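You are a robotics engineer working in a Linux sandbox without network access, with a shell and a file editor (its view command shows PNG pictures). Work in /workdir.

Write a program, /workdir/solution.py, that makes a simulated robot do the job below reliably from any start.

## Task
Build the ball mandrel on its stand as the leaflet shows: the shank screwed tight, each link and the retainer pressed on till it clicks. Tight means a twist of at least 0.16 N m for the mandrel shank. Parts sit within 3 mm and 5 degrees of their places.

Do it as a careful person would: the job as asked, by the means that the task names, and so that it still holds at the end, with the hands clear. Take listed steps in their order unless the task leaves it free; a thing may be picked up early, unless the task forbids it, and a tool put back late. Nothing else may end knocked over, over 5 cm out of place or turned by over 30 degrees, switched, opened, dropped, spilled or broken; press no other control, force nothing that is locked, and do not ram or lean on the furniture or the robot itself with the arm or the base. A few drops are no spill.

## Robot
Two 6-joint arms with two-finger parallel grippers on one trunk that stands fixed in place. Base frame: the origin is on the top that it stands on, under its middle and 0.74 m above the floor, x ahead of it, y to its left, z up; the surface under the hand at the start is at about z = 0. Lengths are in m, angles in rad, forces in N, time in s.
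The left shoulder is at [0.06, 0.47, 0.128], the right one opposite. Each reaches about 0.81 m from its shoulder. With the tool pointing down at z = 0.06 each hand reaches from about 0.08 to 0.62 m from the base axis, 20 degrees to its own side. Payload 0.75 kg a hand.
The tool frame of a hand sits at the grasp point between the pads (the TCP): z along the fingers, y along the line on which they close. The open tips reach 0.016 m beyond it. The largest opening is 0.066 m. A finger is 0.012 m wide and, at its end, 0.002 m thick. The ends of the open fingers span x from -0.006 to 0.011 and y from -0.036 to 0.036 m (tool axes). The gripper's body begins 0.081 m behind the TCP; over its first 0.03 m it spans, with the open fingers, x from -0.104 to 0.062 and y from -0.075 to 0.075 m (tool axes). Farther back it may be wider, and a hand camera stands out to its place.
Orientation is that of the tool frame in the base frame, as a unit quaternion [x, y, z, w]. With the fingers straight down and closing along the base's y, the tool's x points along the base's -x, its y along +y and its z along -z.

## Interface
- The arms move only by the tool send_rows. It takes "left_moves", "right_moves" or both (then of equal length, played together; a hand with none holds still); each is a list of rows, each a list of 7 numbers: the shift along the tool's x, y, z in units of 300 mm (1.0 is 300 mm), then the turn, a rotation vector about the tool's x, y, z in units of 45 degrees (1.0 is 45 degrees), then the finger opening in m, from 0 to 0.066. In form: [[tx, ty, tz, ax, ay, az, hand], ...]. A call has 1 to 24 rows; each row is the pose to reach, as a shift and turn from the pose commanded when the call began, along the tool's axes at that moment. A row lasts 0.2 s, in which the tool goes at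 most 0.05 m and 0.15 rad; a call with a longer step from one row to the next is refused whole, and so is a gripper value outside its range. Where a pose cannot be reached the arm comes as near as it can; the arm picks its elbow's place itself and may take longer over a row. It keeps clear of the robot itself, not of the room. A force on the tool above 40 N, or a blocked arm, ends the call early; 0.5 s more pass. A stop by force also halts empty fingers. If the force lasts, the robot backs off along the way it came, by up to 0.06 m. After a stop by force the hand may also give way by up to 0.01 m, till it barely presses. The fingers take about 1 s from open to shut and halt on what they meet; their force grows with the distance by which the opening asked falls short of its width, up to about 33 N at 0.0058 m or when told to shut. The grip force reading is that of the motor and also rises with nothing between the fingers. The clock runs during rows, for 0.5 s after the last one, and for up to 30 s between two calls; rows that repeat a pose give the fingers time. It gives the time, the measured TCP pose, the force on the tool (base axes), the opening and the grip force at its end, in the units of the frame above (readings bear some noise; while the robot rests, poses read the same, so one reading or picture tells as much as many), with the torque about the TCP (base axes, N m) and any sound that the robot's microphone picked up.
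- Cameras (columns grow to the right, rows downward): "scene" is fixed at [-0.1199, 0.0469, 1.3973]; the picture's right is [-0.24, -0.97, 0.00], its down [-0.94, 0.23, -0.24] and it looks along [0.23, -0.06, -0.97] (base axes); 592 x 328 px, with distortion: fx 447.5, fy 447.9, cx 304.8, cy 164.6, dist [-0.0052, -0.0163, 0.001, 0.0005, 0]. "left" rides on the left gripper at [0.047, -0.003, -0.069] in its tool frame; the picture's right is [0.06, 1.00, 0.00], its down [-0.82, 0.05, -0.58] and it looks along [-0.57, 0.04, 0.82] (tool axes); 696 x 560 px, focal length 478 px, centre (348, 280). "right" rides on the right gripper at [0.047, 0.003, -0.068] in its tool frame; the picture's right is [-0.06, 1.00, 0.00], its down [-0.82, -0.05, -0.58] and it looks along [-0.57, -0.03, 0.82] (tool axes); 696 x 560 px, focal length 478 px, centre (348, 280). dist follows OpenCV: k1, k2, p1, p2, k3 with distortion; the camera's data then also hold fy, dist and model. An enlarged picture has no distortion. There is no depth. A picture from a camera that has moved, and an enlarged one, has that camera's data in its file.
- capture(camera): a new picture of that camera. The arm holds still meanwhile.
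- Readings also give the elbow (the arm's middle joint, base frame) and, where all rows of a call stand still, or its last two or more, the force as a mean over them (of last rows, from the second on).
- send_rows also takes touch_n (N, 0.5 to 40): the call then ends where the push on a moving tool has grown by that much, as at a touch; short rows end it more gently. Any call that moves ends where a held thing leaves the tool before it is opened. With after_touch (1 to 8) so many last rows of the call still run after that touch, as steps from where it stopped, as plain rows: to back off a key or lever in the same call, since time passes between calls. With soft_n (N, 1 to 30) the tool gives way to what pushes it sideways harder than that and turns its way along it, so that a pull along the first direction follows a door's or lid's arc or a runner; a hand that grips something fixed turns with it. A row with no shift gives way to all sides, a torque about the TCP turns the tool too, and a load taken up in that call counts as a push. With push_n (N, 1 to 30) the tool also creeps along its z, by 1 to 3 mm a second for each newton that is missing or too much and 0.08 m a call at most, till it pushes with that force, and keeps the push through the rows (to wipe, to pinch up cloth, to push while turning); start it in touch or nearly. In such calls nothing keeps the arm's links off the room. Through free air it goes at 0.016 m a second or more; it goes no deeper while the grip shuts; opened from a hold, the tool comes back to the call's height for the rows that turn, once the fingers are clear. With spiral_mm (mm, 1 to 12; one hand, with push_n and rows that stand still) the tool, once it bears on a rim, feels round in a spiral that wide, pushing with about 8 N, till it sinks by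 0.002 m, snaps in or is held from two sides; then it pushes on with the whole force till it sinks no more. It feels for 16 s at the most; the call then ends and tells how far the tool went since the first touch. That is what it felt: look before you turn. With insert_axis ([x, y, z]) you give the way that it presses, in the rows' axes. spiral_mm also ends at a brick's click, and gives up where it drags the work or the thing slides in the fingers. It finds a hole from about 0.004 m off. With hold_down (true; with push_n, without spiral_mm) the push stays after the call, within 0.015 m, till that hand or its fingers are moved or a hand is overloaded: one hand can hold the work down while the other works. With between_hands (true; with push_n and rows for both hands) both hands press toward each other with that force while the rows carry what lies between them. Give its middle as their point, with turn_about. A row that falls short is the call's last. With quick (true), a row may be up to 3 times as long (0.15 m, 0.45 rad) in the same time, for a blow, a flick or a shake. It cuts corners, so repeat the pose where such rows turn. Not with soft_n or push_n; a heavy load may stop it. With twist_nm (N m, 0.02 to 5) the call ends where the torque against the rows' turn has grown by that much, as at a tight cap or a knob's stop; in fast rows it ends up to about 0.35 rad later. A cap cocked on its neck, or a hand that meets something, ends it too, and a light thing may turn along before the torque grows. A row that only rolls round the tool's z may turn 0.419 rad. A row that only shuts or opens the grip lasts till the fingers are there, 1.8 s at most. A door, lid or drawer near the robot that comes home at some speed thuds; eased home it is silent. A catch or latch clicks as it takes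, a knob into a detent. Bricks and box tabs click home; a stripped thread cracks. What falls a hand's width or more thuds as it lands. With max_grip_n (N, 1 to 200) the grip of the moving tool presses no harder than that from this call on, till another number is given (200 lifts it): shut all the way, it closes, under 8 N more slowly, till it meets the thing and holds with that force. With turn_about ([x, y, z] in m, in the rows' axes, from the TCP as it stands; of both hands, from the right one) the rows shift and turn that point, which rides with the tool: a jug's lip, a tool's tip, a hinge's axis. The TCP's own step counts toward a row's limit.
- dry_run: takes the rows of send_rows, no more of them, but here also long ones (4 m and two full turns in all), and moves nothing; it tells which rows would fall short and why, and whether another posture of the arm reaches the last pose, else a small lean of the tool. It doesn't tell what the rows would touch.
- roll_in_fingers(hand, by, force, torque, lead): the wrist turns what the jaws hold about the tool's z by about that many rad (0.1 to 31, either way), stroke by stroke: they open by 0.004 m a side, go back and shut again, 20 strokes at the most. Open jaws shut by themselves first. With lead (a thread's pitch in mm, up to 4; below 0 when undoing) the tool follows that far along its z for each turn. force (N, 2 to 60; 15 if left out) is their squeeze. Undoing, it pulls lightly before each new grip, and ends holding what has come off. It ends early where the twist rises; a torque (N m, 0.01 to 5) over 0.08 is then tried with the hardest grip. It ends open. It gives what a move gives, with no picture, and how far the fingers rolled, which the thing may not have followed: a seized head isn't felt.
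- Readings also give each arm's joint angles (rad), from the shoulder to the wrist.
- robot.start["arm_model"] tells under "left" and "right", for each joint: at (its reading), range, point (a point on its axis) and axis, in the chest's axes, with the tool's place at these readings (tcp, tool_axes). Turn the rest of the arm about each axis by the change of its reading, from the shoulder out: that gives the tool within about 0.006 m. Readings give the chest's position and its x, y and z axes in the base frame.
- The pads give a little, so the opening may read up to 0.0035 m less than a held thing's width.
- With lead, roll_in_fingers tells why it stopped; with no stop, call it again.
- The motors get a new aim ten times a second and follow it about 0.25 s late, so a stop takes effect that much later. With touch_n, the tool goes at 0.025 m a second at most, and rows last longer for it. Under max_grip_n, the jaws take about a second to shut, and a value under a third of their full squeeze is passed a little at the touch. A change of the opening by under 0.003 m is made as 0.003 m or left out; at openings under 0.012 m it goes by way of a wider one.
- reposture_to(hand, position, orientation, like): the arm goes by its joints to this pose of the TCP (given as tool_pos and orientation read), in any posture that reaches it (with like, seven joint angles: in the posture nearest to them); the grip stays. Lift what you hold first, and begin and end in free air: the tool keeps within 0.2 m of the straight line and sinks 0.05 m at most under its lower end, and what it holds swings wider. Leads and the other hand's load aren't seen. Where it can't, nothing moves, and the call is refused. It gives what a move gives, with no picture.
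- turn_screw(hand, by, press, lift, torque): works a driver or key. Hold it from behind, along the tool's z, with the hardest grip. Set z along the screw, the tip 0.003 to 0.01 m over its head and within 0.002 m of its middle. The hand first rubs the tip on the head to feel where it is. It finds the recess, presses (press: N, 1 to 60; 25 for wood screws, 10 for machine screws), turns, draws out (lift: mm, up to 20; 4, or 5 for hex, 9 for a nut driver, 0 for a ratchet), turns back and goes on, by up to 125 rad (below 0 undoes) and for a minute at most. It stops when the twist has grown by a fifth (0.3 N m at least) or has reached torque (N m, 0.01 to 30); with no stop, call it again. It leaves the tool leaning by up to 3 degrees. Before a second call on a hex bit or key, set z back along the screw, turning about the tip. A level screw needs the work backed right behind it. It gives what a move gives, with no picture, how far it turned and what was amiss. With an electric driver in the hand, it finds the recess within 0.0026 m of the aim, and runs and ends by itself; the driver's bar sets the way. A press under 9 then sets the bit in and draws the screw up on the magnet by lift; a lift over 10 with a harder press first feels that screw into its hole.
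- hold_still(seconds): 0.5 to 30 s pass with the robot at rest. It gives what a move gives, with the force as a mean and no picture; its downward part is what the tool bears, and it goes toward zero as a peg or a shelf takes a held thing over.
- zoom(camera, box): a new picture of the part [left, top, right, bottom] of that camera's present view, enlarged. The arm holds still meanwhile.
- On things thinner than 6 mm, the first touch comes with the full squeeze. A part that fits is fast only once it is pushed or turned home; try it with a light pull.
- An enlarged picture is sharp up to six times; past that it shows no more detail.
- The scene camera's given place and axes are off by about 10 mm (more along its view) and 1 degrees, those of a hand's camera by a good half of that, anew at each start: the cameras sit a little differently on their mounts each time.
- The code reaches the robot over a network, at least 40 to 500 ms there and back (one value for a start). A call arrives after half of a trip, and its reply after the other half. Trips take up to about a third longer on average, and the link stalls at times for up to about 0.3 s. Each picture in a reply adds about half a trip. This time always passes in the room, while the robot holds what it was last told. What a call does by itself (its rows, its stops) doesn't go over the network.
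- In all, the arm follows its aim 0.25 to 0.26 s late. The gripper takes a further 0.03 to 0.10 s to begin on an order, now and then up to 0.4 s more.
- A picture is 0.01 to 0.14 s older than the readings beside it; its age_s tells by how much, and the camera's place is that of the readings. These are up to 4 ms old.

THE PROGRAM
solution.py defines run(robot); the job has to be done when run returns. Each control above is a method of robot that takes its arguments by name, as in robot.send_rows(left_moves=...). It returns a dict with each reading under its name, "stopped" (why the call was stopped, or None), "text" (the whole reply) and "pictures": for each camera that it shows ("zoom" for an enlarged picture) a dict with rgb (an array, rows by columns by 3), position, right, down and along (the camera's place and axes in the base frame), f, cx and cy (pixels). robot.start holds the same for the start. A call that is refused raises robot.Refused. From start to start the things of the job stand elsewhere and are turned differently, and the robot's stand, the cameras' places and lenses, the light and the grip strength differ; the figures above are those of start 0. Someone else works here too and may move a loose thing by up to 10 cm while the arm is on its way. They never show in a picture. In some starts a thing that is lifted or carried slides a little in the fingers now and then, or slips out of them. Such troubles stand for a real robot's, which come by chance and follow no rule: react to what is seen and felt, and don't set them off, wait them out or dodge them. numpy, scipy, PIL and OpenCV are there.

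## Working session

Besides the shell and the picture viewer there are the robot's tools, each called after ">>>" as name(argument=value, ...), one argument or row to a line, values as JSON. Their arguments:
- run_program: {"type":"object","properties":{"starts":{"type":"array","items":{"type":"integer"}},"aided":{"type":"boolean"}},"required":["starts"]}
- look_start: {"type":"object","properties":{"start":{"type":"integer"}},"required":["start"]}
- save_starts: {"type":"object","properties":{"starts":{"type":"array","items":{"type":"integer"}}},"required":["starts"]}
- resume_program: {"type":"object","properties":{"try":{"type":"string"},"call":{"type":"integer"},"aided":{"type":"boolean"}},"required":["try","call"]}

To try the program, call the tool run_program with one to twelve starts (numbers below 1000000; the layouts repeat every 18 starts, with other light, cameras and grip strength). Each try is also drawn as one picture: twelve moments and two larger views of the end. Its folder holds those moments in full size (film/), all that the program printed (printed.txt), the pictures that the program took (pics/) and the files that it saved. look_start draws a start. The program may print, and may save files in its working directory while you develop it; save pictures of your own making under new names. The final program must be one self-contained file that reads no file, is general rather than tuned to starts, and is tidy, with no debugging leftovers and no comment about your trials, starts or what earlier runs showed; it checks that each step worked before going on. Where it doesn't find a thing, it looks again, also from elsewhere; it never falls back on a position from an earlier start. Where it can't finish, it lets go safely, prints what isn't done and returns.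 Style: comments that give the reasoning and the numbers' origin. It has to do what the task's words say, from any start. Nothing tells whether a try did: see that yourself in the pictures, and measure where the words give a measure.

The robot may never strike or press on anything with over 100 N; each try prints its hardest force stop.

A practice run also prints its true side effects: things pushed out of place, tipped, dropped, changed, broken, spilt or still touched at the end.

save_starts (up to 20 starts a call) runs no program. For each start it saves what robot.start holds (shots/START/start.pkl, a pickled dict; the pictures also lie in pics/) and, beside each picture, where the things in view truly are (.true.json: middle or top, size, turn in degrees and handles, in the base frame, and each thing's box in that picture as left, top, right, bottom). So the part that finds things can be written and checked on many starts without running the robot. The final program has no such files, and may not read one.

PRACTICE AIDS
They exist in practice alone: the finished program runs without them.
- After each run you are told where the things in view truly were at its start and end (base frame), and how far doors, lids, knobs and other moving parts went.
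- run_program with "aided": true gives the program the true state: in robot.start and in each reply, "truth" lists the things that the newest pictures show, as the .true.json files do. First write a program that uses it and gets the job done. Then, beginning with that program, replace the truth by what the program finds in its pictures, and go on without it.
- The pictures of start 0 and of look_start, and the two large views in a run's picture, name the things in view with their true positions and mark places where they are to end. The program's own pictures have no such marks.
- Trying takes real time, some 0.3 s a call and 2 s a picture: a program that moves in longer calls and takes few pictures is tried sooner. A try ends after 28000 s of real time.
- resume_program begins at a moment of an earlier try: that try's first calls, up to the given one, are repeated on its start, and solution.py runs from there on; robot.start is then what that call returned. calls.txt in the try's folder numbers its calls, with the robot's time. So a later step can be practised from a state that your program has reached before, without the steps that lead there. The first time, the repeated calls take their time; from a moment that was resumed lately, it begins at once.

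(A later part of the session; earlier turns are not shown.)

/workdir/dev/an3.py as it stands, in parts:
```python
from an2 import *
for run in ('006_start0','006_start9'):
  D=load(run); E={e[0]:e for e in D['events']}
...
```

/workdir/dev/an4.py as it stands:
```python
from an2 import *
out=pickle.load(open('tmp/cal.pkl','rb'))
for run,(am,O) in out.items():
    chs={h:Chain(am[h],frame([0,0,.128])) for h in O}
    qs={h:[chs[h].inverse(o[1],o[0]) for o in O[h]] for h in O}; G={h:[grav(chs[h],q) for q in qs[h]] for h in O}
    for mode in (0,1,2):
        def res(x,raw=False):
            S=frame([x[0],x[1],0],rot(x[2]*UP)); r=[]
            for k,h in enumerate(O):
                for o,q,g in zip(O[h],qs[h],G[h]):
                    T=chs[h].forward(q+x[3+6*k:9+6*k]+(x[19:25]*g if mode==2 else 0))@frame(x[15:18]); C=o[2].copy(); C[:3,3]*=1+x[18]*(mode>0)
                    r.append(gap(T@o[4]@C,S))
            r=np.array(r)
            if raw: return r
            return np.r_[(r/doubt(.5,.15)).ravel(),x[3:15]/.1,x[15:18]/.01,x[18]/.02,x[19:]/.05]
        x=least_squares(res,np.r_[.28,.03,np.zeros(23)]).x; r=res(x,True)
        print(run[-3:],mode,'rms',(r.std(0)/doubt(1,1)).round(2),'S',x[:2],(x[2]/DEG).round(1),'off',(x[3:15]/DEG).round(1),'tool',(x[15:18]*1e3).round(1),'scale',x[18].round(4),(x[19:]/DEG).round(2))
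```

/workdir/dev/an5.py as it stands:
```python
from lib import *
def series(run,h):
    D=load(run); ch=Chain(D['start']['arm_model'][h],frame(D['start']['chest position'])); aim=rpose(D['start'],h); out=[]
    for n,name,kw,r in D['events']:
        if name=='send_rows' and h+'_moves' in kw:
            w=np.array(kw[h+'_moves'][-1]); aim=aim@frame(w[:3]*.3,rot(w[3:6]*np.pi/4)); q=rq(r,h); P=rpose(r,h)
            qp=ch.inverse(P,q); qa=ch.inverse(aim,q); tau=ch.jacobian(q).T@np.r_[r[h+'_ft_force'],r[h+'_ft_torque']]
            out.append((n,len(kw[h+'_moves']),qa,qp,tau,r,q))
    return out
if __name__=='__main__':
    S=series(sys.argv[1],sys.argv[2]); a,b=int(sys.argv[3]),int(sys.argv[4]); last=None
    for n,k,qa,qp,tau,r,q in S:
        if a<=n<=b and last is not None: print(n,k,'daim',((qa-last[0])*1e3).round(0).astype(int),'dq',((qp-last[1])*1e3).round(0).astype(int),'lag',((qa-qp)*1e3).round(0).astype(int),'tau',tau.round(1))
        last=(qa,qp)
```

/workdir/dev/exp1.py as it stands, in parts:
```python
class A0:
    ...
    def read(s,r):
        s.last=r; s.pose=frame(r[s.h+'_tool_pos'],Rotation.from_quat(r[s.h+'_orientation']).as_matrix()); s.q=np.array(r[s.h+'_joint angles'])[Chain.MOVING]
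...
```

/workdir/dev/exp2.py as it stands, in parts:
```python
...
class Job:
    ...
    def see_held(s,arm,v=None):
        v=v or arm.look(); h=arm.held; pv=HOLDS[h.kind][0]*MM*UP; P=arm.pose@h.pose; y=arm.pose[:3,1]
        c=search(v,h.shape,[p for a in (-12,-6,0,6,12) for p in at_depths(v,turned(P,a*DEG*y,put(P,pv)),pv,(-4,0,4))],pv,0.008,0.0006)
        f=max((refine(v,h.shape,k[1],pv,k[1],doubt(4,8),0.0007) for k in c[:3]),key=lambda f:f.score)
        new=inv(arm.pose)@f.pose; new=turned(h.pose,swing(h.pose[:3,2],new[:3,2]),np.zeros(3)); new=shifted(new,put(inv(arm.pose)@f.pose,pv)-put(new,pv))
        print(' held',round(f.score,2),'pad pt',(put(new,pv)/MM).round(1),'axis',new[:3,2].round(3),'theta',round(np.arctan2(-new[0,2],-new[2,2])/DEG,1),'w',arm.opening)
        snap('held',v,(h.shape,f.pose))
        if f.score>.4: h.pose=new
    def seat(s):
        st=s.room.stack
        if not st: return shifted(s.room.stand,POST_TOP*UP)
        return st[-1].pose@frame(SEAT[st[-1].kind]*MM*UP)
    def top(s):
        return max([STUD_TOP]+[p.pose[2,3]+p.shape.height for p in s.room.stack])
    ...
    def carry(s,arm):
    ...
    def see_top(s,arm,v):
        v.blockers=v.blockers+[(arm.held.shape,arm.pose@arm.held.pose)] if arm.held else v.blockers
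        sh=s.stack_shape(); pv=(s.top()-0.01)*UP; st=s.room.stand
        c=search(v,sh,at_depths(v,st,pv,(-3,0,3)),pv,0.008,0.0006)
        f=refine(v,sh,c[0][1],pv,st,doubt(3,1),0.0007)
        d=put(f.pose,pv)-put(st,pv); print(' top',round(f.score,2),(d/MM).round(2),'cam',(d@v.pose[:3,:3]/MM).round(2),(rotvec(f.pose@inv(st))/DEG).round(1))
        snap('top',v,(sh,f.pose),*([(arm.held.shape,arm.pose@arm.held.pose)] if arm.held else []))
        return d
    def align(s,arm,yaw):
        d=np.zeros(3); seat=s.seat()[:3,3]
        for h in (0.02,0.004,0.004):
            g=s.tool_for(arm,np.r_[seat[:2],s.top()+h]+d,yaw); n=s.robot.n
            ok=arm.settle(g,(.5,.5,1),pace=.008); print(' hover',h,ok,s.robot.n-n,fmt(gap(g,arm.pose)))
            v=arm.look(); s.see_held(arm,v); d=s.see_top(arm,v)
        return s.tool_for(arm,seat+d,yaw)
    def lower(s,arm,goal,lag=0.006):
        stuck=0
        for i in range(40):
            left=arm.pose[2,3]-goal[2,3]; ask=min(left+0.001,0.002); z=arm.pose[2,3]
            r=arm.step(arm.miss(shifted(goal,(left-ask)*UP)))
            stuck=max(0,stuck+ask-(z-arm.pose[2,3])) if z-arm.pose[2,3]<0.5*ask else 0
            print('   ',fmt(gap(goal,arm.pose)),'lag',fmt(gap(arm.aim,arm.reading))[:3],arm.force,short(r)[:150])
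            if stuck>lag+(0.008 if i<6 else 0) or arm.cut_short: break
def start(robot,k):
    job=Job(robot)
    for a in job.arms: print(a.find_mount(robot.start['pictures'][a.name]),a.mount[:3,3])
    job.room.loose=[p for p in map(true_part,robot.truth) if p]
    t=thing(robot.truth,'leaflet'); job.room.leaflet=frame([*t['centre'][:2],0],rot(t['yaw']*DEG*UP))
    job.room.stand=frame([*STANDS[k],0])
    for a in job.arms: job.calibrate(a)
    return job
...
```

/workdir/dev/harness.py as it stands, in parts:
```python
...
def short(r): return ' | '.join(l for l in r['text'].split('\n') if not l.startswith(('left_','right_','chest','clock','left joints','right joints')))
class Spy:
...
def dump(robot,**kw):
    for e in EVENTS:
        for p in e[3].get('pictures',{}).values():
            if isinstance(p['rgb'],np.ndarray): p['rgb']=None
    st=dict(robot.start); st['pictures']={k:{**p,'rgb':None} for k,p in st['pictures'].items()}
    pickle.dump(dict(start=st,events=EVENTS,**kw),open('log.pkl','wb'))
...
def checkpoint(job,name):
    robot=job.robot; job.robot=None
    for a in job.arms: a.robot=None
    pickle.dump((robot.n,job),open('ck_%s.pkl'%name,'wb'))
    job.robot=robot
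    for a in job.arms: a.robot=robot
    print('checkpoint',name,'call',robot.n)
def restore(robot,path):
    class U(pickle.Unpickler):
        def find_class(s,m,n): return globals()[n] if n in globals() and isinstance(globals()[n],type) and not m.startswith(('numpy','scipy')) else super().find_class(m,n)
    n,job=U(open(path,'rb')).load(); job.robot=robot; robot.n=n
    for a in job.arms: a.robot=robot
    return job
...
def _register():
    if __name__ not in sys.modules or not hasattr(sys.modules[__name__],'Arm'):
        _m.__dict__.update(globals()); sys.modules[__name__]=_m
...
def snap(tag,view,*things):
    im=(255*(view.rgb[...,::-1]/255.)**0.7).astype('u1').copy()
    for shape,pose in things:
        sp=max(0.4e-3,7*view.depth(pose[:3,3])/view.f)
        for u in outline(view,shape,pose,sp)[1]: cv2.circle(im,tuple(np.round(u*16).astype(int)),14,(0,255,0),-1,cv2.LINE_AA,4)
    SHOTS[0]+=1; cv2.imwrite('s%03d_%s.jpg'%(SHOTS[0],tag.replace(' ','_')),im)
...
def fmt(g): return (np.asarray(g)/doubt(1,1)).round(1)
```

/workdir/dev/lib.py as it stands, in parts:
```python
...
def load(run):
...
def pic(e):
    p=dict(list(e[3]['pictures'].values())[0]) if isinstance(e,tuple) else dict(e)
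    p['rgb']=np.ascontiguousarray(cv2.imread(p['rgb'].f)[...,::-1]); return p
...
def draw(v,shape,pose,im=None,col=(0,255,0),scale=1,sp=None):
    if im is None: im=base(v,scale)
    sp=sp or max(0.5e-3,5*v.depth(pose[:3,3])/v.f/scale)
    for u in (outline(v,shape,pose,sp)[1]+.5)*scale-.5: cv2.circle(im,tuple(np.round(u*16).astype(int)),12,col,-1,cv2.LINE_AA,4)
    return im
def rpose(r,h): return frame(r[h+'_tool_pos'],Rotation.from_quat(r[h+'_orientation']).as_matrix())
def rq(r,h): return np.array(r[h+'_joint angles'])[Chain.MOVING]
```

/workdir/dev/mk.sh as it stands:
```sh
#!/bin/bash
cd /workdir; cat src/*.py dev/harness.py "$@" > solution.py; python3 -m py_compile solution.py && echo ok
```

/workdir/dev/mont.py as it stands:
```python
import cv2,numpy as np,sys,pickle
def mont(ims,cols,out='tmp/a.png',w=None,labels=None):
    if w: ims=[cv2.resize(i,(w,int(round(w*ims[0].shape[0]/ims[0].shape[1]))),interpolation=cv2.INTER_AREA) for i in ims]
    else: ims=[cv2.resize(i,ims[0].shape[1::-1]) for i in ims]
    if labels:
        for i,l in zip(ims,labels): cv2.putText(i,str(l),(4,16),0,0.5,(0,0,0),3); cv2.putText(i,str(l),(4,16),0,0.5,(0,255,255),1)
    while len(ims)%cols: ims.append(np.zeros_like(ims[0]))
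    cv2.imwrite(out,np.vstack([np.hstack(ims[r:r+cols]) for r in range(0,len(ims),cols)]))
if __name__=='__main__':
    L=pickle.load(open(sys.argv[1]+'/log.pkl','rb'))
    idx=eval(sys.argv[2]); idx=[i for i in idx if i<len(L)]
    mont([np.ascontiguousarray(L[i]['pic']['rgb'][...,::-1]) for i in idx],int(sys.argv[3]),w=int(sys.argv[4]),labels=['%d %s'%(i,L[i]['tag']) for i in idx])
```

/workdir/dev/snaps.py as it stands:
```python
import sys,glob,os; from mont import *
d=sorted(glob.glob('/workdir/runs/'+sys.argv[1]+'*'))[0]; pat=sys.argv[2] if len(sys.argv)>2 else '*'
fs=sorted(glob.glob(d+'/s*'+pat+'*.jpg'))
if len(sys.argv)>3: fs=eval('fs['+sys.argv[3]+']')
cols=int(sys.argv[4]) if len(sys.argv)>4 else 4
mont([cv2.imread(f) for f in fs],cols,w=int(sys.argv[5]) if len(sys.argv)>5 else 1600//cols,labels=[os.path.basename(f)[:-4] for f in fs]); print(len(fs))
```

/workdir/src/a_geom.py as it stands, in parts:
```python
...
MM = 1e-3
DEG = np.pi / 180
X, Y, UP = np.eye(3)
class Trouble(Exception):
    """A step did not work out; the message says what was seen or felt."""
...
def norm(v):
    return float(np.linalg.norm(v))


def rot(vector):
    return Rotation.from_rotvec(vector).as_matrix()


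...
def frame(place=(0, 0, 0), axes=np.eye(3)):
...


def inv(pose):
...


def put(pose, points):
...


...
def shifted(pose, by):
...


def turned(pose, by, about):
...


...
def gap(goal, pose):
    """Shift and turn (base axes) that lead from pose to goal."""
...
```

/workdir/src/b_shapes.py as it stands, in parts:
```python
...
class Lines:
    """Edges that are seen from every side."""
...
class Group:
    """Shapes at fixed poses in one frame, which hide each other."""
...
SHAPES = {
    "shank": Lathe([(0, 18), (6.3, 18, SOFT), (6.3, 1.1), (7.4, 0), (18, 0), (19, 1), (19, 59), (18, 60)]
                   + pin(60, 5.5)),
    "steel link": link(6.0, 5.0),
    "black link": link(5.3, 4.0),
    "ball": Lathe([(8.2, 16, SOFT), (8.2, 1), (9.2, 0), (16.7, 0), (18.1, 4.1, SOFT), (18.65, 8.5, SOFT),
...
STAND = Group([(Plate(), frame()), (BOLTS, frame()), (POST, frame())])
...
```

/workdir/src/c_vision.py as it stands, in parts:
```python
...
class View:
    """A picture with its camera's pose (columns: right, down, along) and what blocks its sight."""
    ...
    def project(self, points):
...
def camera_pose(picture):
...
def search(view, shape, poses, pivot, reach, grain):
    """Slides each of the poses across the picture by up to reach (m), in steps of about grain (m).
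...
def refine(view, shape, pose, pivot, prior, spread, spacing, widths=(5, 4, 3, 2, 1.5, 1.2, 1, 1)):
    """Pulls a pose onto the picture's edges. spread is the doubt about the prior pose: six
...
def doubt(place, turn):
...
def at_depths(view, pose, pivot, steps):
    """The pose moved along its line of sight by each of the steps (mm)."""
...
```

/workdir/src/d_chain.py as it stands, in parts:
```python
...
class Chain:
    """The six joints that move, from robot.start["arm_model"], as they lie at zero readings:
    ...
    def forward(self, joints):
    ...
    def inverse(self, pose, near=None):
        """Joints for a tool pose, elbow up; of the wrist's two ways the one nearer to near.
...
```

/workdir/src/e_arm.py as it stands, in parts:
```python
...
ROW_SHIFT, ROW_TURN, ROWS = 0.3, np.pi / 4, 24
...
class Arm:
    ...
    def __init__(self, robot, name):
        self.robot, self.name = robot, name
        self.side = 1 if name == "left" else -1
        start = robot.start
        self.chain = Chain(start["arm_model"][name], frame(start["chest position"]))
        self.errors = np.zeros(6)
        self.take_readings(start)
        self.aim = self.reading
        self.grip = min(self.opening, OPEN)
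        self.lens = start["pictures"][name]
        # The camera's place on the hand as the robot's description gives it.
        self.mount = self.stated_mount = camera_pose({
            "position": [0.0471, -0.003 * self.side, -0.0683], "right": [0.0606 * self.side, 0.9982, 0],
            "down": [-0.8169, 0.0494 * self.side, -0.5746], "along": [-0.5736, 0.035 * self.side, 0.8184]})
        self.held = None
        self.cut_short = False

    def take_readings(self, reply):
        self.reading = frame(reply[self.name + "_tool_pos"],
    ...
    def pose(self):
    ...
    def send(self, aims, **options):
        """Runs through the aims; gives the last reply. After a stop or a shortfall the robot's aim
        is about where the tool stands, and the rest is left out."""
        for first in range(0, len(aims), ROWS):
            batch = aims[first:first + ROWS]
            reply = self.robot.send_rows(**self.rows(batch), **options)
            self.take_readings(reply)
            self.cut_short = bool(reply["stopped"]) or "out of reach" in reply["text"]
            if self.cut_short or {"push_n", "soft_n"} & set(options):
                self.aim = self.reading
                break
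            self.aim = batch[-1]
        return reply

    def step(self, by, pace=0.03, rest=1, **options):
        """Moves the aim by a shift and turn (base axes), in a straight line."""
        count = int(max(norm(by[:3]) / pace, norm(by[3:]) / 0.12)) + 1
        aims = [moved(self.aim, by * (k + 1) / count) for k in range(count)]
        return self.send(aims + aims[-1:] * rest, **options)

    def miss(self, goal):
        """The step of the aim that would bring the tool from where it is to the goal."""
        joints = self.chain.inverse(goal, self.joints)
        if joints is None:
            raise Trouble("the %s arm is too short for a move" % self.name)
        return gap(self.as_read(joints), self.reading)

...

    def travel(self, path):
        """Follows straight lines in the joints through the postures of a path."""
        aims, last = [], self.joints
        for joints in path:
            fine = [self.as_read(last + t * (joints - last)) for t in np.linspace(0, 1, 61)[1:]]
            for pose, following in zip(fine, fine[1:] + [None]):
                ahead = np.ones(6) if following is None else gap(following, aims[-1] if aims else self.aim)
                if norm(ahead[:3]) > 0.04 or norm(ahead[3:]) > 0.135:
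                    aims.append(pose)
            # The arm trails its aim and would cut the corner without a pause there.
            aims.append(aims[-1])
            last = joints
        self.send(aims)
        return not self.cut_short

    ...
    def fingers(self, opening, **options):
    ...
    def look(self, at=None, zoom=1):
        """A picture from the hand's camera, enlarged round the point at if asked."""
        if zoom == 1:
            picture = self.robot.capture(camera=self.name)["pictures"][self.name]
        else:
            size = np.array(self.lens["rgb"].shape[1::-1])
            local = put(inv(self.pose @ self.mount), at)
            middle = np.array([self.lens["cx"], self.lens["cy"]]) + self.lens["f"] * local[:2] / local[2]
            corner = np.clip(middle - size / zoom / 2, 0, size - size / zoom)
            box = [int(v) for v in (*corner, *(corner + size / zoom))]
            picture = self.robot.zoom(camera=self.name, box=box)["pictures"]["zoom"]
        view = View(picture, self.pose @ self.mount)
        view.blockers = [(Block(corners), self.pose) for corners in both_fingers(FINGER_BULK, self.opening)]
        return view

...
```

```bash
cd /workdir && head -3 runs/008_start0/calls.txt; tail -2 runs/008_start0/calls.txt; python3 - <<'E'
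import sys; sys.path.insert(0,'dev')
from lib import *
D=pickle.load(open('runs/008_start0/log.pkl','rb')); print(list(D['start'].keys()))
import an5
S7=an5.series('007','right'); h='right'
D7=load('007'); ch=Chain(D7['start']['arm_model'][h],frame(D7['start']['chest position']))
aim=ch.forward([s for s in S7 if s[0]<=84][-1][2]); q0=None
for n,name,kw,r in D['events']:
    if name=='send_rows':
        w=np.array(kw[h+'_moves'][-1]); aim=aim@frame(w[:3]*.3,rot(w[3:6]*np.pi/4))
    q=rq(r,h); qp=ch.inverse(rpose(r,h),q); qa=ch.inverse(aim,q)
    if q0 is None: q0=qp
    print(n,'aim',((qa-q0)*1e3).round(0).astype(int),'q',((qp-q0)*1e3).round(0).astype(int),'qread',((q-q0)*1e3).round(0).astype(int),r[h+'_ft_force'])
E
```

```text
1 0.3 s dry_run
2 3.4 s send_rows
3 3.7 s dry_run
125 162.8 s send_rows
126 164.0 s send_rows
['stopped', 'text', 'clock', 'left_tool_pos', 'left_orientation', 'left_ft_force', 'left_ft_torque', 'left_gripper_width', 'left_grasp_force', 'left_joint angles', 'left_elbow', 'right_tool_pos', 'right_orientation', 'right_ft_force', 'right_ft_torque', 'right_gripper_width', 'right_grasp_force', 'right_joint angles', 'right_elbow', 'chest position', 'chest axes', 'taken', 'truth', 'pictures', 'arm_model']
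85 aim [ -4 -44   1  15   7   3] q [0 0 0 0 0 0] qread [-1  1 -2 -3  1  2] [0.5, 0.3, -10.6]
86 aim [ -4 -44   1  15   7   3] q [ 0 -1 -3 -3  0  2] qread [-1  0 -4 -3  1  2] [0.8, 2.5, -9.9]
87 aim [ -4 -44   1  15   7   3] q [ 0 -1 -5 -3  1  5] qread [-1  0 -4 -3  1  2] [1.5, 1.3, -10.2]
88 aim [ -4 -44   1  15   7   3] q [ 0 -2 -6 -2  2  3] qread [-1 -2 -6 -3  1  2] [2.1, 3.5, -10.2]
89 aim [ -4 -44   1  15   7   3] q [ 0 -5 -7 -3  2  4] qread [-2 -4 -8 -3  1  2] [7.1, 7.9, -9.5]
90 aim [ -4 -44   1  15   7   3] q [ 0 -6 -5 -2  0  2] qread [-2 -6 -8 -3  1  2] [7.4, 7.5, -9.0]
91 aim [ -4 -44   1  15   7   3] q [-1 -5 -8 -3  4  4] qread [-2 -6 -8 -3  1  2] [5.8, 7.8, -9.4]
92 aim [ -4 -44   1  15   7   3] q [-1 -7 -6 -2  3  2] qread [-2 -6 -8 -3  1  2] [5.8, 6.9, -8.5]
93 aim [ -4 -44   1  15   7   3] q [-1 -6 -8 -2  3  4] qread [-2 -7 -6 -3  3  2] [6.7, 6.1, -8.7]
94 aim [ -4 -44   1  15   7   3] q [-1 -7 -8 -2  3  4] qread [-2 -7 -6 -3  3  2] [6.4, 6.1, -8.7]
95 aim [ -4 -42   3  15   6  -2] q [ -1  -6 -10  -2   5   3] qread [-2 -9 -6 -3  3  2] [4.8, 6.2, -8.6]
96 aim [ -4 -39   5  15   4  -6] q [-1 -7 -6 -2  4 -2] qread [-2 -9 -4 -3  3 -3] [10.5, 9.2, -8.5]
97 aim [ -4 -37   8  15   3 -11] q [-1 -9 -3 -1  2 -8] qread [-2 -9 -2 -3  1 -7] [7.7, 7.4, -7.0]
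98 aim [ -4 -34  10  15   2 -15] q [ -1 -10  -1  -2  -1 -13] qread [ -2 -11  -1  -3   0 -14] [7.0, 6.4, -6.2]
99 aim [ -4 -31  12  15   0 -20] q [ -2 -11   6  -3  -1 -18] qread [ -2 -11   5  -3   0 -17] [7.3, 6.4, -6.3]
100 aim [ -4 -29  14  15  -1 -24] q [ -2 -11   9  -2  -3 -21] qread [ -2 -11   6  -3  -4 -20] [8.3, 7.4, -5.6]
101 aim [ -4 -26  16  15  -3 -29] q [ -1 -11   8  -4  -3 -24] qread [ -2 -11  10  -3  -6 -26] [6.3, 4.7, -4.1]
102 aim [ -4 -23  18  15  -4 -33] q [ -2 -11  12  -3  -5 -28] qread [ -2 -11  12  -3  -6 -29] [5.0, 5.3, -4.2]
103 aim [ -4 -20  20  16  -5 -38] q [ -2 -13  19  -2 -10 -37] qread [ -2 -11  15  -3  -7 -36] [4.0, 4.7, -3.9]
104 aim [ -4 -18  21  16  -7 -42] q [ -2 -12  19  -2  -9 -40] qread [ -2 -11  19  -3  -9 -40] [4.6, 3.5, -4.3]
105 aim [ -4 -15  23  16  -8 -47] q [ -1 -11  21  -4 -11 -43] qread [ -2 -11  22  -3 -11 -45] [2.9, 2.9, -2.9]
106 aim [ -4 -12  25  16  -9 -51] q [ -1 -11  23  -3 -11 -47] qread [ -2 -11  24  -3 -11 -50] [1.8, 1.9, -2.8]
107 aim [ -4  -9  27  16 -11 -55] q [ -2 -10  24  -2 -12 -51] qread [ -2 -11  24  -3 -13 -52] [-2.7, -2.1, -2.3]
108 aim [ -4  -6  28  16 -12 -60] q [ -2  -9  27  -2 -18 -58] qread [ -2  -7  24  -3 -18 -57] [0.8, -0.1, -2.0]
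109 aim [ -4  -3  30  16 -13 -64] q [ -2  -8  32  -3 -18 -60] qread [ -2  -7  33  -3 -20 -61] [0.7, 0.8, -1.8]
110 aim [ -4   0  31  16 -15 -68] q [ -2  -2  34  -2 -19 -60] qread [ -2  -2  33  -3 -20 -61] [-4.0, -4.6, -3.1]
111 aim [ -4  -3  30  16 -13 -64] q [ -2  -3  35  -1 -21 -63] qread [ -2  -2  33  -3 -21 -61] [-6.8, -6.7, -3.3]
112 aim [ -4  -6  28  16 -12 -60] q [ -2  -1  33  -2 -19 -60] qread [ -2  -2  33  -3 -21 -61] [-3.5, -3.4, -4.0]
113 aim [ -4  -9  27  16 -11 -55] q [ -2  -3  36  -2 -22 -58] qread [ -2   0  33  -3 -20 -57] [-1.1, -0.8, -4.9]
114 aim [ -4 -12  25  16  -9 -51] q [ -2  -1  33  -2 -19 -53] qread [ -2   0  33  -3 -20 -54] [-0.6, -0.9, -5.4]
115 aim [ -4 -15  23  16  -8 -47] q [ -2  -3  36  -1 -22 -51] qread [ -2   0  31  -3 -20 -48] [-1.8, -1.3, -6.4]
116 aim [ -4 -18  21  16  -7 -42] q [ -1  -1  28  -3 -17 -39] qread [ -2   0  29  -3 -20 -41] [-5.1, -4.0, -5.6]
117 aim [ -4 -20  20  16  -5 -38] q [ -2  -1  26  -2 -14 -36] qread [ -2   0  27  -3 -16 -38] [-3.9, -4.0, -7.3]
118 aim [ -4 -23  18  15  -4 -33] q [ -2  -3  28  -2 -15 -34] qread [ -2  -2  26  -3 -14 -33] [-3.5, -2.5, -7.8]
119 aim [ -4 -26  16  15  -3 -29] q [ -2  -1  21   0 -11 -25] qread [ -2  -2  24  -1 -13 -27] [-2.8, -1.6, -7.9]
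120 aim [ -4 -29  14  15  -1 -24] q [ -2  -2  22  -1 -10 -24] qread [ -2  -2  24  -1 -11 -26] [1.5, 2.4, -8.7]
121 aim [ -4 -31  12  15   0 -20] q [ -2  -2  22  -2  -9 -23] qread [ -2  -2  22  -1 -11 -22] [2.5, 2.4, -9.6]
122 aim [ -4 -34  10  15   2 -15] q [ -2  -3  20  -1  -8 -18] qread [ -2  -4  22  -1  -9 -20] [3.4, 3.7, -9.7]
123 aim [ -4 -37   8  15   3 -11] q [ -2  -5  23   0  -8 -16] qread [ -2  -4  22  -1  -7 -15] [5.8, 5.4, -10.9]
124 aim [ -4 -39   5  15   4  -6] q [ -2  -6  20  -1  -7 -10] qread [ -2  -6  22  -1  -7 -14] [5.2, 6.3, -10.3]
125 aim [ -4 -42   3  15   6  -2] q [-2 -7 19  0 -4 -6] qread [-2 -9 20 -1 -6 -8] [4.0, 4.0, -10.7]
126 aim [ -4 -44   1  15   7   3] q [ -2 -12  20   0  -4   0] qread [ -2 -13  20  -1  -4  -1] [3.6, 3.4, -11.4]
```

```bash
cd /workdir && python3 dev/an4.py; python3 - <<'E'
import pickle
D=pickle.load(open('runs/008_start0/log.pkl','rb')); print(D['start']['taken']); print(D['start']['text'][:1500])
D=pickle.load(open('runs/007_start0/log.pkl','rb'))
for e in D['events']:
    if e[1]=='capture': print(e[3]); break
E
```

```text
rt0 0 rms [0.59 0.68 0.44 0.23 0.16 0.08] S [0.2929 0.0285] -0.1 off [ 1.8  0.4 -0.4 -4.  -1.7 -2.3  1.1  0.5 -0.5 -2.2 -1.3  0.3] tool [0.5 0.1 2.1] scale 0.0 [0. 0. 0. 0. 0. 0.]
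rt0 1 rms [0.55 0.7  0.45 0.23 0.16 0.08] S [0.2928 0.0285] -0.1 off [ 1.8  0.4 -0.4 -4.  -1.8 -2.3  1.1  0.5 -0.5 -2.2 -1.3  0.3] tool [0.1 0.1 2.8] scale -0.0037 [0. 0. 0. 0. 0. 0.]
rt0 2 rms [0.44 0.63 0.27 0.19 0.17 0.08] S [0.2945 0.0286] -0.1 off [ 1.6  0.8 -0.5 -4.  -1.7 -2.5  0.9  0.9 -0.6 -2.2 -1.3  0.1] tool [-0.7  0.1  3.5] scale -0.0065 [-0.   -0.05 -0.    1.03  0.06  0.13]
rt9 0 rms [0.66 0.67 0.4  0.26 0.21 0.12] S [0.2365 0.0802] 0.7 off [-0.9 -0.1  0.2  1.1  1.7 -1.   1.3  0.1 -0.1 -1.2 -1.6  0.5] tool [ 0.9 -0.1  1.8] scale 0.0 [0. 0. 0. 0. 0. 0.]
rt9 1 rms [0.61 0.74 0.27 0.25 0.21 0.12] S [0.2362 0.0803] 0.7 off [-0.9 -0.1  0.2  1.1  1.6 -1.   1.3  0.1 -0.1 -1.2 -1.6  0.5] tool [ 0.  -0.1  3.1] scale -0.0079 [0. 0. 0. 0. 0. 0.]
rt9 2 rms [0.62 0.7  0.27 0.24 0.22 0.12] S [0.2363 0.0803] 0.7 off [-0.9 -0.1  0.3  1.1  1.7 -1.   1.3  0.1 -0.  -1.2 -1.6  0.5] tool [-0.3 -0.1  3.5] scale -0.0088 [-0.   -0.01 -0.04  0.68 -0.04  0.28]
t12 0 rms [0.58 0.48 0.44 0.25 0.21 0.09] S [0.2866 0.026 ] -0.8 off [ 1.2  0.5 -0.1 -1.7 -1.1  0.9 -0.7  0.1  0.1  0.9  1.6 -0.9] tool [0.7 0.2 1.2] scale 0.0 [0. 0. 0. 0. 0. 0.]
t12 1 rms [0.58 0.48 0.44 0.25 0.21 0.09] S [0.2866 0.0261] -0.8 off [ 1.2  0.5 -0.1 -1.7 -1.1  0.9 -0.7  0.1  0.1  0.9  1.6 -0.9] tool [0.6 0.2 1.3] scale -0.0006 [0. 0. 0. 0. 0. 0.]
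t12 2 rms [0.51 0.47 0.22 0.22 0.22 0.09] S [0.2883 0.026 ] -0.8 off [ 1.   0.9 -0.1 -1.7 -1.1  0.8 -0.9  0.5  0.2  0.9  1.6 -1.1] tool [0.1 0.2 1.7] scale -0.0022 [-0.   -0.05 -0.08  0.42  0.04  0.2 ]

taken
{'stopped': None, 'text': 'taken', 'taken': '', 'truth': [{'name': 'mandrel ball', 'centre': [0.248, 0.221, 0.009], 'size': [0.037, 0.037, 0.017], 'yaw': -169.0, 'tilt': 0, 'foot_top_z': [0.0, 0.017]}, {'name': 'mandrel ball', 'centre': [0.172, 0.333, 0.009], 'size': [0.037, 0.037, 0.017], 'yaw': -177.0, 'tilt': 0, 'foot_top_z': [0.0, 0.017]}, {'name': 'mandrel shank', 'centre': [0.141, 0.006, 0.019], 'size': [0.038, 0.038, 0.088], 'yaw': 127.0, 'tilt': 90, 'foot_top_z': [0.0, 0.038]}, {'name': 'steel mandrel link', 'centre': [0.39, -0.117, 0.01], 'size': [0.024, 0.024, 0.042], 'yaw': -103.0, 'tilt': 103, 'foot_top_z': [-0.006, 0.026]}, {'name': 'black mandrel link', 'centre': [0.383, -0.007, 0.01], 'size': [0.024, 0.024, 0.042], 'yaw': -112.0, 'tilt': 103, 'foot_top_z': [-0.006, 0.026]}, {'name': 'blue ball retainer', 'centre': [0.127, -0.337, 0.009], 'size': [0.024, 0.024, 0.018], 'yaw': -135.0, 'tilt': 0, 'foot_top_z': [0.0, 0.018]}, {'name': 'leaflet', 'centre': [0.633, 0.098, 0.133], 'size': [0.42, 0.193, 0.265], 'yaw': -95.0, 'tilt': 0, 'foot_top_z': [0.0, 0.265]}], 'pictures': {'left': {'position': array([0.2286, 0.1299, 0.2125]), 'right': array([0.8534, 0.5212, 0.0028]), 'down': array([ 0.4228, -0.6953,  0.5811]), 'along': array([ 0.3049, -0.4949, -0.8138]), 'f': 478.2, 'cx': 348.0, 'cy': 280.0, 'age_s': 0.027, 'rgb': None}}}
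```

```bash
cd /workdir && python3 - <<'E'
import sys; sys.path.insert(0,'dev')
from mont import *
import glob
fs=sorted(glob.glob('runs/007_start0/pics/*.png')); print([f[-13:] for f in fs])
a=cv2.imread(fs[-2]); b=cv2.imread(fs[-3])
g=lambda i:(255*(i/255.)**.7).astype('u1')
cv2.imwrite('tmp/a.png',np.hstack([cv2.resize(g(i[0:200,220:480]),None,fx=3,fy=3,interpolation=cv2.INTER_CUBIC) for i in (a,b)]))
E
```

```text
['/000_left.png', '000_right.png', '000_scene.png', '/006_left.png', '/009_left.png', '/013_left.png', '/016_left.png', '/020_left.png', '026_right.png', '030_right.png', '033_right.png', '037_right.png', '041_right.png', '047_right.png', '053_right.png', '064_right.png', '068_right.png', '081_right.png', '092_right.png', '102_right.png', '110_right.png']
```

View /workdir/tmp/a.png

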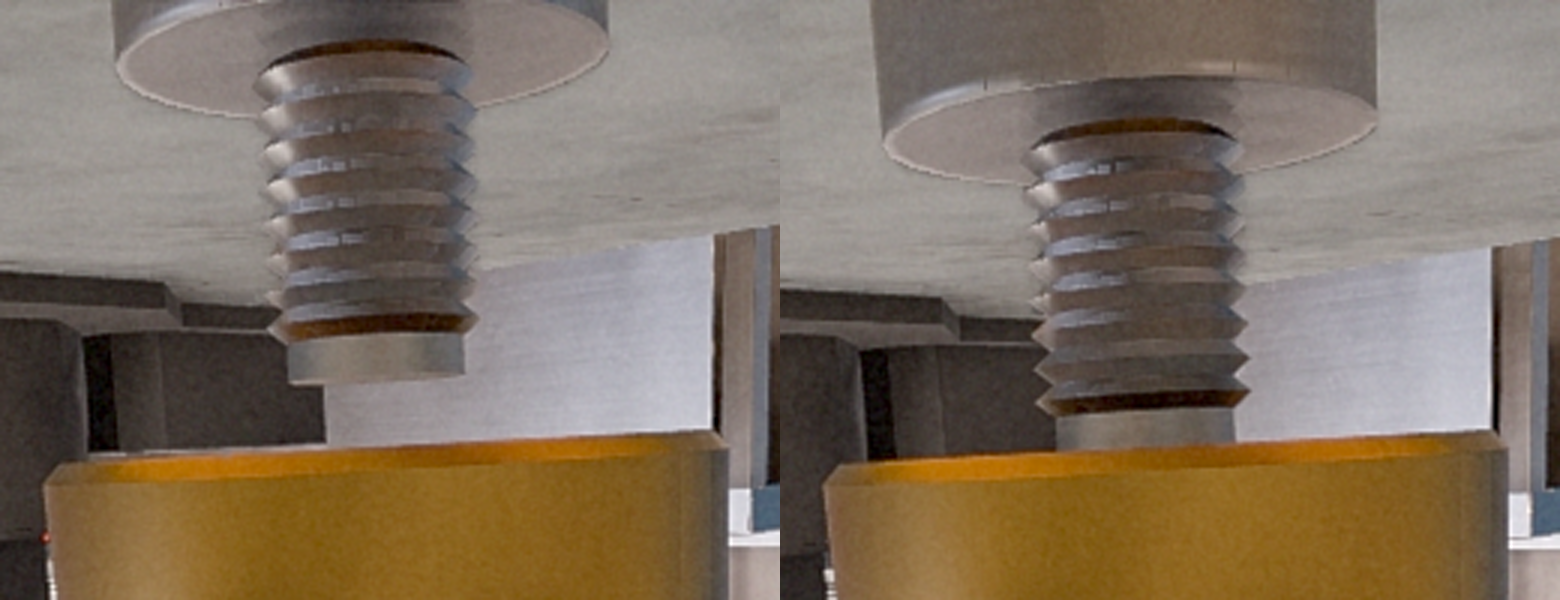

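```bash
cd /workdir && python3 - <<'E'
import pickle
D=pickle.load(open('runs/008_start0/log.pkl','rb'))
for i in (1,6): e=D['events'][i]; print(e[1],[k for k in e[3] if not k.startswith('left')]); print(e[3]['text'][-700:])
s=open('src/e_arm.py').read()
a=s.index('    def miss(self, goal):'); b=s.index('    def travel(self, path):')
s=s[:a]+'''    def nudge(self, goal, pace=0.01, **options):
        """Leads the aim on by what each joint lacks for the goal. Friction holds a joint till its aim
        is some 20 mrad ahead, so one that did not follow last time gets up to 8 mrad more."""
        wanted = self.chain.inverse(goal, self.joints)
        if wanted is None:
            raise Trouble("the %s arm is too short for a move" % self.name)
        before = self.chain.inverse(self.reading, self.read_joints)
        lack = wanted - self.errors - before
        extra = np.where(self.stuck * lack > 0, np.clip(1.5 * lack, -0.008, 0.008), 0) * (np.arange(6) == 1)
        aim = self.chain.forward(self.chain.inverse(self.aim, before) + lack + extra)
        reply = self.step(gap(aim, self.aim), pace, **options)
        gone = self.chain.inverse(self.reading, before) - before
        self.stuck = np.where(gone * np.sign(lack) < 0.3 * abs(lack), np.sign(lack), 0)
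        return reply

    def settle(self, goal, within=(1, 1, 1.5), tries=10, pace=0.01):
        """Creeps up on a pose till it is within so many mm (x, y, z)."""
        for attempt in range(tries + 1):
            miss = gap(goal, self.pose)
            if np.all(abs(miss[:3]) < np.array(within) * MM) and norm(miss[3:]) < 1.2 * DEG:
                return True
            if attempt < tries:
                self.nudge(goal, pace)
                if self.cut_short:
                    break
        return False

'''+s[b:]
s=s.replace('''        self.cut_short = False
''','''        self.cut_short = False
        self.stuck = np.zeros(6)
''')
s=s.replace('''        for first in range(0, len(aims), ROWS):''','''        self.stuck = np.zeros(6)
        for first in range(0, len(aims), ROWS):''')
s=s.replace('''        return self.send(aims + aims[-1:] * rest, **options)''','''        return self.send(aims + aims[-1:] * rest, **options)''')
s=s.replace('''        before = self.chain.inverse(self.reading, self.read_joints)
        lack''','''        before = self.chain.inverse(self.reading, self.read_joints)
        lack''')
s=s.replace('''        view = View(picture, self.pose @ self.mount)
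''','''        # The arm creeps on for a while after a move; the picture tells where it has got to.
        self.reading = camera_pose(picture) @ inv(self.stated_mount)
        view = View(picture, self.pose @ self.mount)
''')
open('src/e_arm.py','w').write(s)

s=open('dev/exp2.py').read()
a=s.index('    def lower(s,arm'); b=s.index('def start(robot')
s=s[:a]+'''    def lower(s,arm,goal,push=5,step=0.002):
        free=[]; top=s.top()-s.seat()[2,3]
        for i in range(45):
            left=arm.pose[2,3]-goal[2,3]; ask=min(left+0.0015,step); z=arm.pose[2,3]
            r=arm.nudge(shifted(goal,(left-ask)*UP),rest=2)
            if z-arm.pose[2,3]>0.4*ask and left>top-0.001 or not free: free.append(arm.force[2])
            print('   ',fmt(gap(goal,arm.pose)),'lag',fmt(gap(arm.aim,arm.reading))[:3],arm.force,short(r)[:150])
            if arm.cut_short or arm.force[2]>max(max(free),0)+push: break
'''+s[b:]
s=s.replace("for h in (0.02,0.004,0.004):","for h in (0.015,0.006):")
open('dev/exp2.py','w').write(s)
E
cat > dev/run3.py <<'E'
def run(robot):
    robot=Spy(robot); _register()
    try:
        job=restore(robot,'/workdir/runs/007_start0/ck_picked.pkl'); arm=job.arms[1]
        for a in job.arms: a.stuck=np.zeros(6)
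        yaw=job.carry(arm); g=job.align(arm,yaw); job.yaw=yaw; job.g=g; checkpoint(job,'aligned')
        job.lower(arm,g); v=arm.look(); job.see_held(arm,v); job.see_top(arm,v); checkpoint(job,'lowered')
        P=arm.pose@arm.held.pose; print('part',fmt(gap(P,job.seat())))
        r=arm.fingers(0.05); print(short(r),fmt(gap(g,arm.pose))); job.see_held(arm); print('part',fmt(gap(arm.pose@arm.held.pose,job.seat())))
        P=arm.pose@arm.held.pose; arm.held=None
        arm.step(np.r_[-0.06*arm.pose[:3,2],0,0,0]); snap('after',arm.look(),(SHAPES['shank'],P)); job.P=P; checkpoint(job,'released')
    finally: dump(robot)
E
dev/mk.sh dev/exp2.py dev/run3.py
```

```text
hold_still ['stopped', 'text', 'clock', 'right_tool_pos', 'right_orientation', 'right_ft_force', 'right_mean force', 'right_ft_torque', 'right_gripper_width', 'right_grasp_force', 'right_joint angles', 'right_elbow', 'chest position', 'chest axes', 'truth', 'pictures']
left_mean force: [0.57, -0.27, 0.21]
left_ft_torque: [-0.02, 0.03, -0.03]
left_gripper_width: 0.066
left_grasp_force: 0.0
left_joint angles: [0.318, -0.464, 0.0, 1.974, 0.077, 1.658, 0.052]
left_elbow: [-0.0171, 0.4951, 0.4229]
right_tool_pos: [0.3051, 0.0227, 0.1338]
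right_orientation: [0.754, -0.283, -0.555, -0.208]
right_ft_force: [0.8, 2.5, -9.9]
right_mean force: [0.99, 1.92, -10.74]
right_ft_torque: [0.04, -0.08, -0.2]
right_gripper_width: 0.0376
right_grasp_force: 33.1
right_joint angles: [0.757, 0.784, 0.0, 1.145, 1.255, 1.553, -1.941]
right_elbow: [0.245, -0.2961, 0.2979]
chest position: [0.0001, -0.0001, 0.1279]
chest axes: [[1.0, 0.0, -0.0001], [0.0, 1.0, 0.0], [0.0001, 0.0, 1.0]]
send_rows ['stopped', 'text', 'clock', 'right_tool_pos', 'right_orientation', 'right_ft_force', 'right_mean force', 'right_ft_torque', 'right_gripper_width', 'right_grasp_force', 'right_joint angles', 'right_elbow', "right joints allow a turn about the tool's z of", 'chest position', 'chest axes', 'truth', 'pictures']
-0.03, 0.01]
left_gripper_width: 0.066
left_grasp_force: 0.0
left_joint angles: [0.318, -0.464, 0.0, 1.974, 0.077, 1.658, 0.052]
left_elbow: [-0.0171, 0.4951, 0.4229]
right_tool_pos: [0.3054, 0.0226, 0.1376]
right_orientation: [0.755, -0.28, -0.554, -0.21]
right_ft_force: [5.8, 7.8, -9.4]
right_mean force: [6.78, 7.04, -8.99]
right_ft_torque: [0.0, -0.08, -0.15]
right_gripper_width: 0.0376
right_grasp_force: 32.6
right_joint angles: [0.756, 0.778, 0.0, 1.141, 1.255, 1.553, -1.941]
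right_elbow: [0.244, -0.296, 0.2999]
right joints allow a turn about the tool's z of: [4.887, -1.047]
chest position: [0.0001, -0.0001, 0.1279]
chest axes: [[1.0, 0.0, -0.0001], [0.0, 1.0, 0.0], [0.0001, 0.0, 1.0]]
ok
```

>>> resume_program(
  try="007_start0",
  call=56,
  aided=true,
)

```text
start 0: the program ran to its end; ended at 129 s after 42 calls; force stops 0; side effects: none; picture: runs/009_start0/film.png
truly, at the start (base frame, m): mandrel ball middle [0.378, 0.243, 0.009], turned 76.0 degrees; mandrel ball middle [0.248, 0.221, 0.009], turned -169.0 degrees; mandrel ball middle [0.172, 0.333, 0.009], turned -177.0 degrees; mandrel shank middle [0.141, 0.006, 0.019], turned 127.0 degrees; steel mandrel link middle [0.39, -0.117, 0.01], turned -103.0 degrees; black mandrel link middle [0.383, -0.007, 0.01], turned -112.0 degrees; blue ball retainer middle [0.127, -0.337, 0.009], turned -135.0 degrees; leaflet middle [0.633, 0.098, 0.133], turned -95.0 degrees
truly, at the end (base frame, m): mandrel ball middle [0.378, 0.243, 0.009], turned 76.0 degrees; mandrel ball middle [0.248, 0.221, 0.009], turned -169.0 degrees; mandrel ball middle [0.172, 0.333, 0.009], turned -177.0 degrees; mandrel shank middle [0.288, 0.028, 0.091], turned -41.0 degrees; steel mandrel link middle [0.39, -0.117, 0.01], turned -103.0 degrees; black mandrel link middle [0.383, -0.007, 0.01], turned -112.0 degrees; blue ball retainer middle [0.127, -0.337, 0.009], turned -135.0 degrees; leaflet middle [0.633, 0.098, 0.133], turned -95.0 degrees
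carry 140 [ 0.78  0.87  1.18  1.21  1.49 -2.06]
 hover 0.015 False 10 [-1.5  0.6 -3.4  0.   0.3  0.3]
 held 0.73 pad pt [3.1 0.3 9.2] axis [-0.94   0.004 -0.341] theta 70.1 w 0.0376
 top 0.39 [ -1.81 -10.56   8.7 ] cam [ 9.4   9.49 -3.48] [ 1.6 -0.2  0. ]
 hover 0.006 True 10 [ 0.1  0.1  0.6  0.  -0.1 -0.3]
 held 0.72 pad pt [3.1 0.3 9.2] axis [-0.94   0.005 -0.341] theta 70.1 w 0.0376
 top 0.61 [-2.18  3.27 -0.29] cam [-0.99 -1.25  3.6 ] [0.1 0.8 0. ]
checkpoint aligned call 80
    [  0.8   3.7 -29.3   0.2   0.4  -0.1] lag [1.5 3.8 5.4] [-9.4 -9.6 -1.9] 
    [ -0.2   0.7 -27.    0.1  -0.    0.1] lag [1.3 4.5 5.9] [-9.4 -9.7 -3.5] 
    [  0.4  -1.  -25.    0.2  -0.1   0.2] lag [1.8 3.6 6. ] [-9.2 -8.8 -2.3] 
    [ -0.   -1.9 -22.7   0.1   0.   -0. ] lag [1.8 1.8 6.3] [-9.5 -8.6 -2.5] 
    [ -0.2  -1.9 -22.3  -0.2   0.3  -0.1] lag [1.8 0.1 4.9] [-6.  -4.6 -2.3] 
    [ -0.2  -1.3 -21.7  -0.3   0.2  -0.3] lag [ 1.7 -0.9  4.4] [ 1.7  1.5 -2.2] 
    [  0.3   0.3 -19.5  -0.2  -0.1  -0. ] lag [ 2.1 -0.5  6.7] [ 2.8  2.1 -4.2] 
    [  0.6   0.8 -16.2   0.3  -0.2   0.3] lag [2.7 0.3 8.2] [-7.1 -5.3 -3.9] 
    [  0.3   0.9 -14.4   0.2  -0.1   0.1] lag [2.9 1.1 4. ] [-7.3 -6.2 -1.3] 
    [ -0.2   1.  -14.2   0.1  -0.3  -0.1] lag [2.7 2.2 2.3] [-11.2 -11.9   1.2] 
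    [ -0.3   1.  -14.3  -0.   -0.4  -0.2] lag [2.5 3.3 0.3] [-12.3 -13.3   2.4] 
    [ -0.3   0.8 -14.    0.3  -0.7  -0.1] lag [ 2.2  4.2 -1.3] [ 0.7 -7.6  3.8] 
    [ -0.1  -0.  -13.8   0.4  -0.7   0.3] lag [ 2.2  4.3 -2.2] [ 0.6 -7.3  7.2] 
 held 0.56 pad pt [ 2.9 -0.3  9.8] axis [-0.941 -0.004 -0.337] theta 70.3 w 0.0376
 top 0.68 [ 0.1   1.13 -0.06] cam [-0.9  -0.19  0.67] [0.1 0.4 0. ]
checkpoint lowered call 94
part [ -1.1   4.1  13.9   0.8   1.4 139.8]
 [ -2.1  -3.4 -11.9  -1.2   1.3   0.4]
 held 0.59 pad pt [8.3 5.6 9.4] axis [-0.922 -0.024 -0.387] theta 67.3 w 0.0496
part [ -1.4   2.8   6.9   3.2  -1.4 139.5]
checkpoint released call 98
```

```bash
cd /workdir && python3 dev/snaps.py 009 '' ':' 4; sed -e 's/S=frame(\[x\[0\],x\[1\],0\]/S=frame([x[0],x[1],x[19]*(mode>0)]/; s/(x\[19:25\]\*g if mode==2 else 0)/0/; s/@frame(x\[15:18\])/@frame(x[15:18]*(mode!=1))/; s/1+x\[18\]\*(mode>0)/1+x[18]*(mode>1)/; s/(x\[19:\]\/DEG).round(2)/(x[19]*1e3).round(2)/' dev/an4.py > dev/an4b.py; python3 dev/an4b.py | cut -c1-75,140-
```

```text
8
rt0 0 rms [0.59 0.68 0.44 0.23 0.16 0.08] S [0.2929 0.0285] -0.1 off [ 1.8 5 0.1 2.1] scale 0.0 0.0
rt0 1 rms [0.49 0.79 0.36 0.24 0.18 0.08] S [0.2938 0.0284] -0.1 off [ 1.6  0. 0.] scale 0.0 3.38
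rt0 2 rms [0.54 0.7  0.39 0.24 0.17 0.08] S [0.293  0.0285] -0.1 off [ 1.7 1 0.1 2.2] scale -0.0035 1.14
rt9 0 rms [0.66 0.67 0.4  0.26 0.21 0.12] S [0.2365 0.0802] 0.7 off [-0.9 -9 -0.1  1.8] scale 0.0 0.0
rt9 1 rms [0.56 0.92 0.46 0.27 0.22 0.13] S [0.2372 0.0801] 0.6 off [-1.  -  0.  0.] scale 0.0 2.41
rt9 2 rms [0.63 0.72 0.29 0.25 0.21 0.13] S [0.236  0.0804] 0.7 off [-0.9 -  -0.1  3.7] scale -0.0082 -1.08
t12 0 rms [0.58 0.48 0.44 0.25 0.21 0.09] S [0.2866 0.026 ] -0.8 off [ 1.2 7 0.2 1.2] scale 0.0 0.0
t12 1 rms [0.53 0.59 0.44 0.26 0.22 0.1 ] S [0.2873 0.0259] -0.7 off [ 1.1  0. 0.] scale 0.0 2.12
t12 2 rms [0.57 0.47 0.38 0.26 0.22 0.09] S [0.2868 0.026 ] -0.8 off [ 1.2 6 0.2 0.7] scale -0.0003 1.14
```

View /workdir/tmp/a.png

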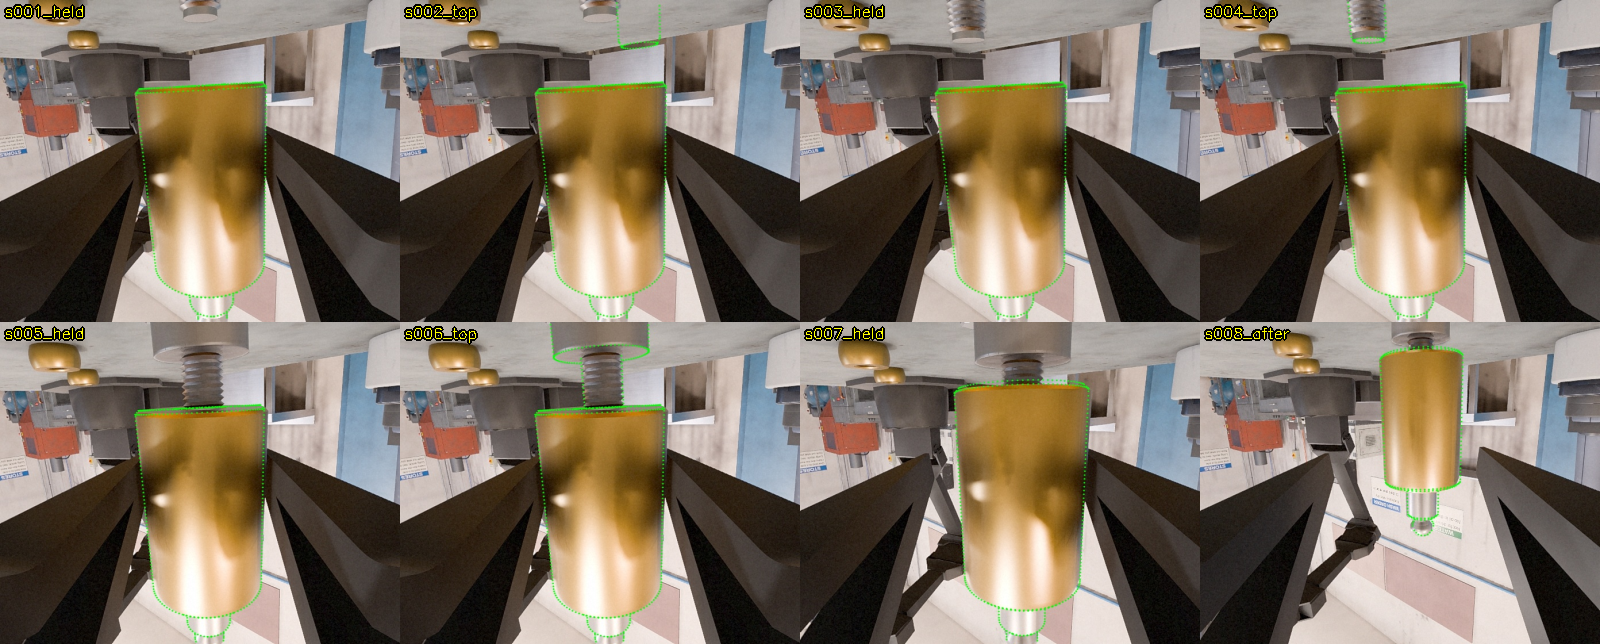

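```bash
cd /workdir && python3 - <<'E'
import sys; sys.path.insert(0,'dev')
from lib import *
D=load('006_start0'); ims=[]
caps=[e for e in D['events'] if e[1]=='capture']
for e in (caps[1],caps[2],caps[17]):
    p=pic(e); v=View(p); g=frame([.29,.03,0]); pv=np.array([0,0,.02])
    c=search(v,STAND,[q for y in (-6,0,6) for q in at_depths(v,turned(g,y*DEG*UP,g[:3,3]),pv,(-12,0,12))],pv,0.04,0.002)
    sh=Group(STAND.members[1:]); f=refine(v,STAND,c[0][1],pv,c[0][1],doubt(20,8),0.002,(8,6,5,4,3,2,1.5,1.2,1,1))
    f=refine(v,sh,f.pose,pv,f.pose,doubt(20,8),0.001,(2,1.5,1.2,1,1)); print(f.score)
    im=draw(v,sh,f.pose,scale=4)
    for z,col in ((0,(0,0,255)),(-2,(255,0,0)),(10,(255,0,255))):
        L=Lines(np.array([[-40,-60,z],[40,-60,z],[40,60,z],[-40,60,z],[-40,-60,z]])*MM); im=draw(v,L,f.pose,im,col,4,sp=.002)
    u=(v.project(put(f.pose,np.array([[x,y,0] for x in (-.04,.04) for y in (-.06,.06)])))*4).astype(int); u=u[u[:,1].argmin()]
    ims.append(im[max(u[1]-40,0):max(u[1]-40,0)+700,max(0,u[0]-400):max(0,u[0]-400)+800])
mont(ims[:2],2)
E
```

```text
0.8274332880973816
0.8421410322189331
0.7390936017036438
```

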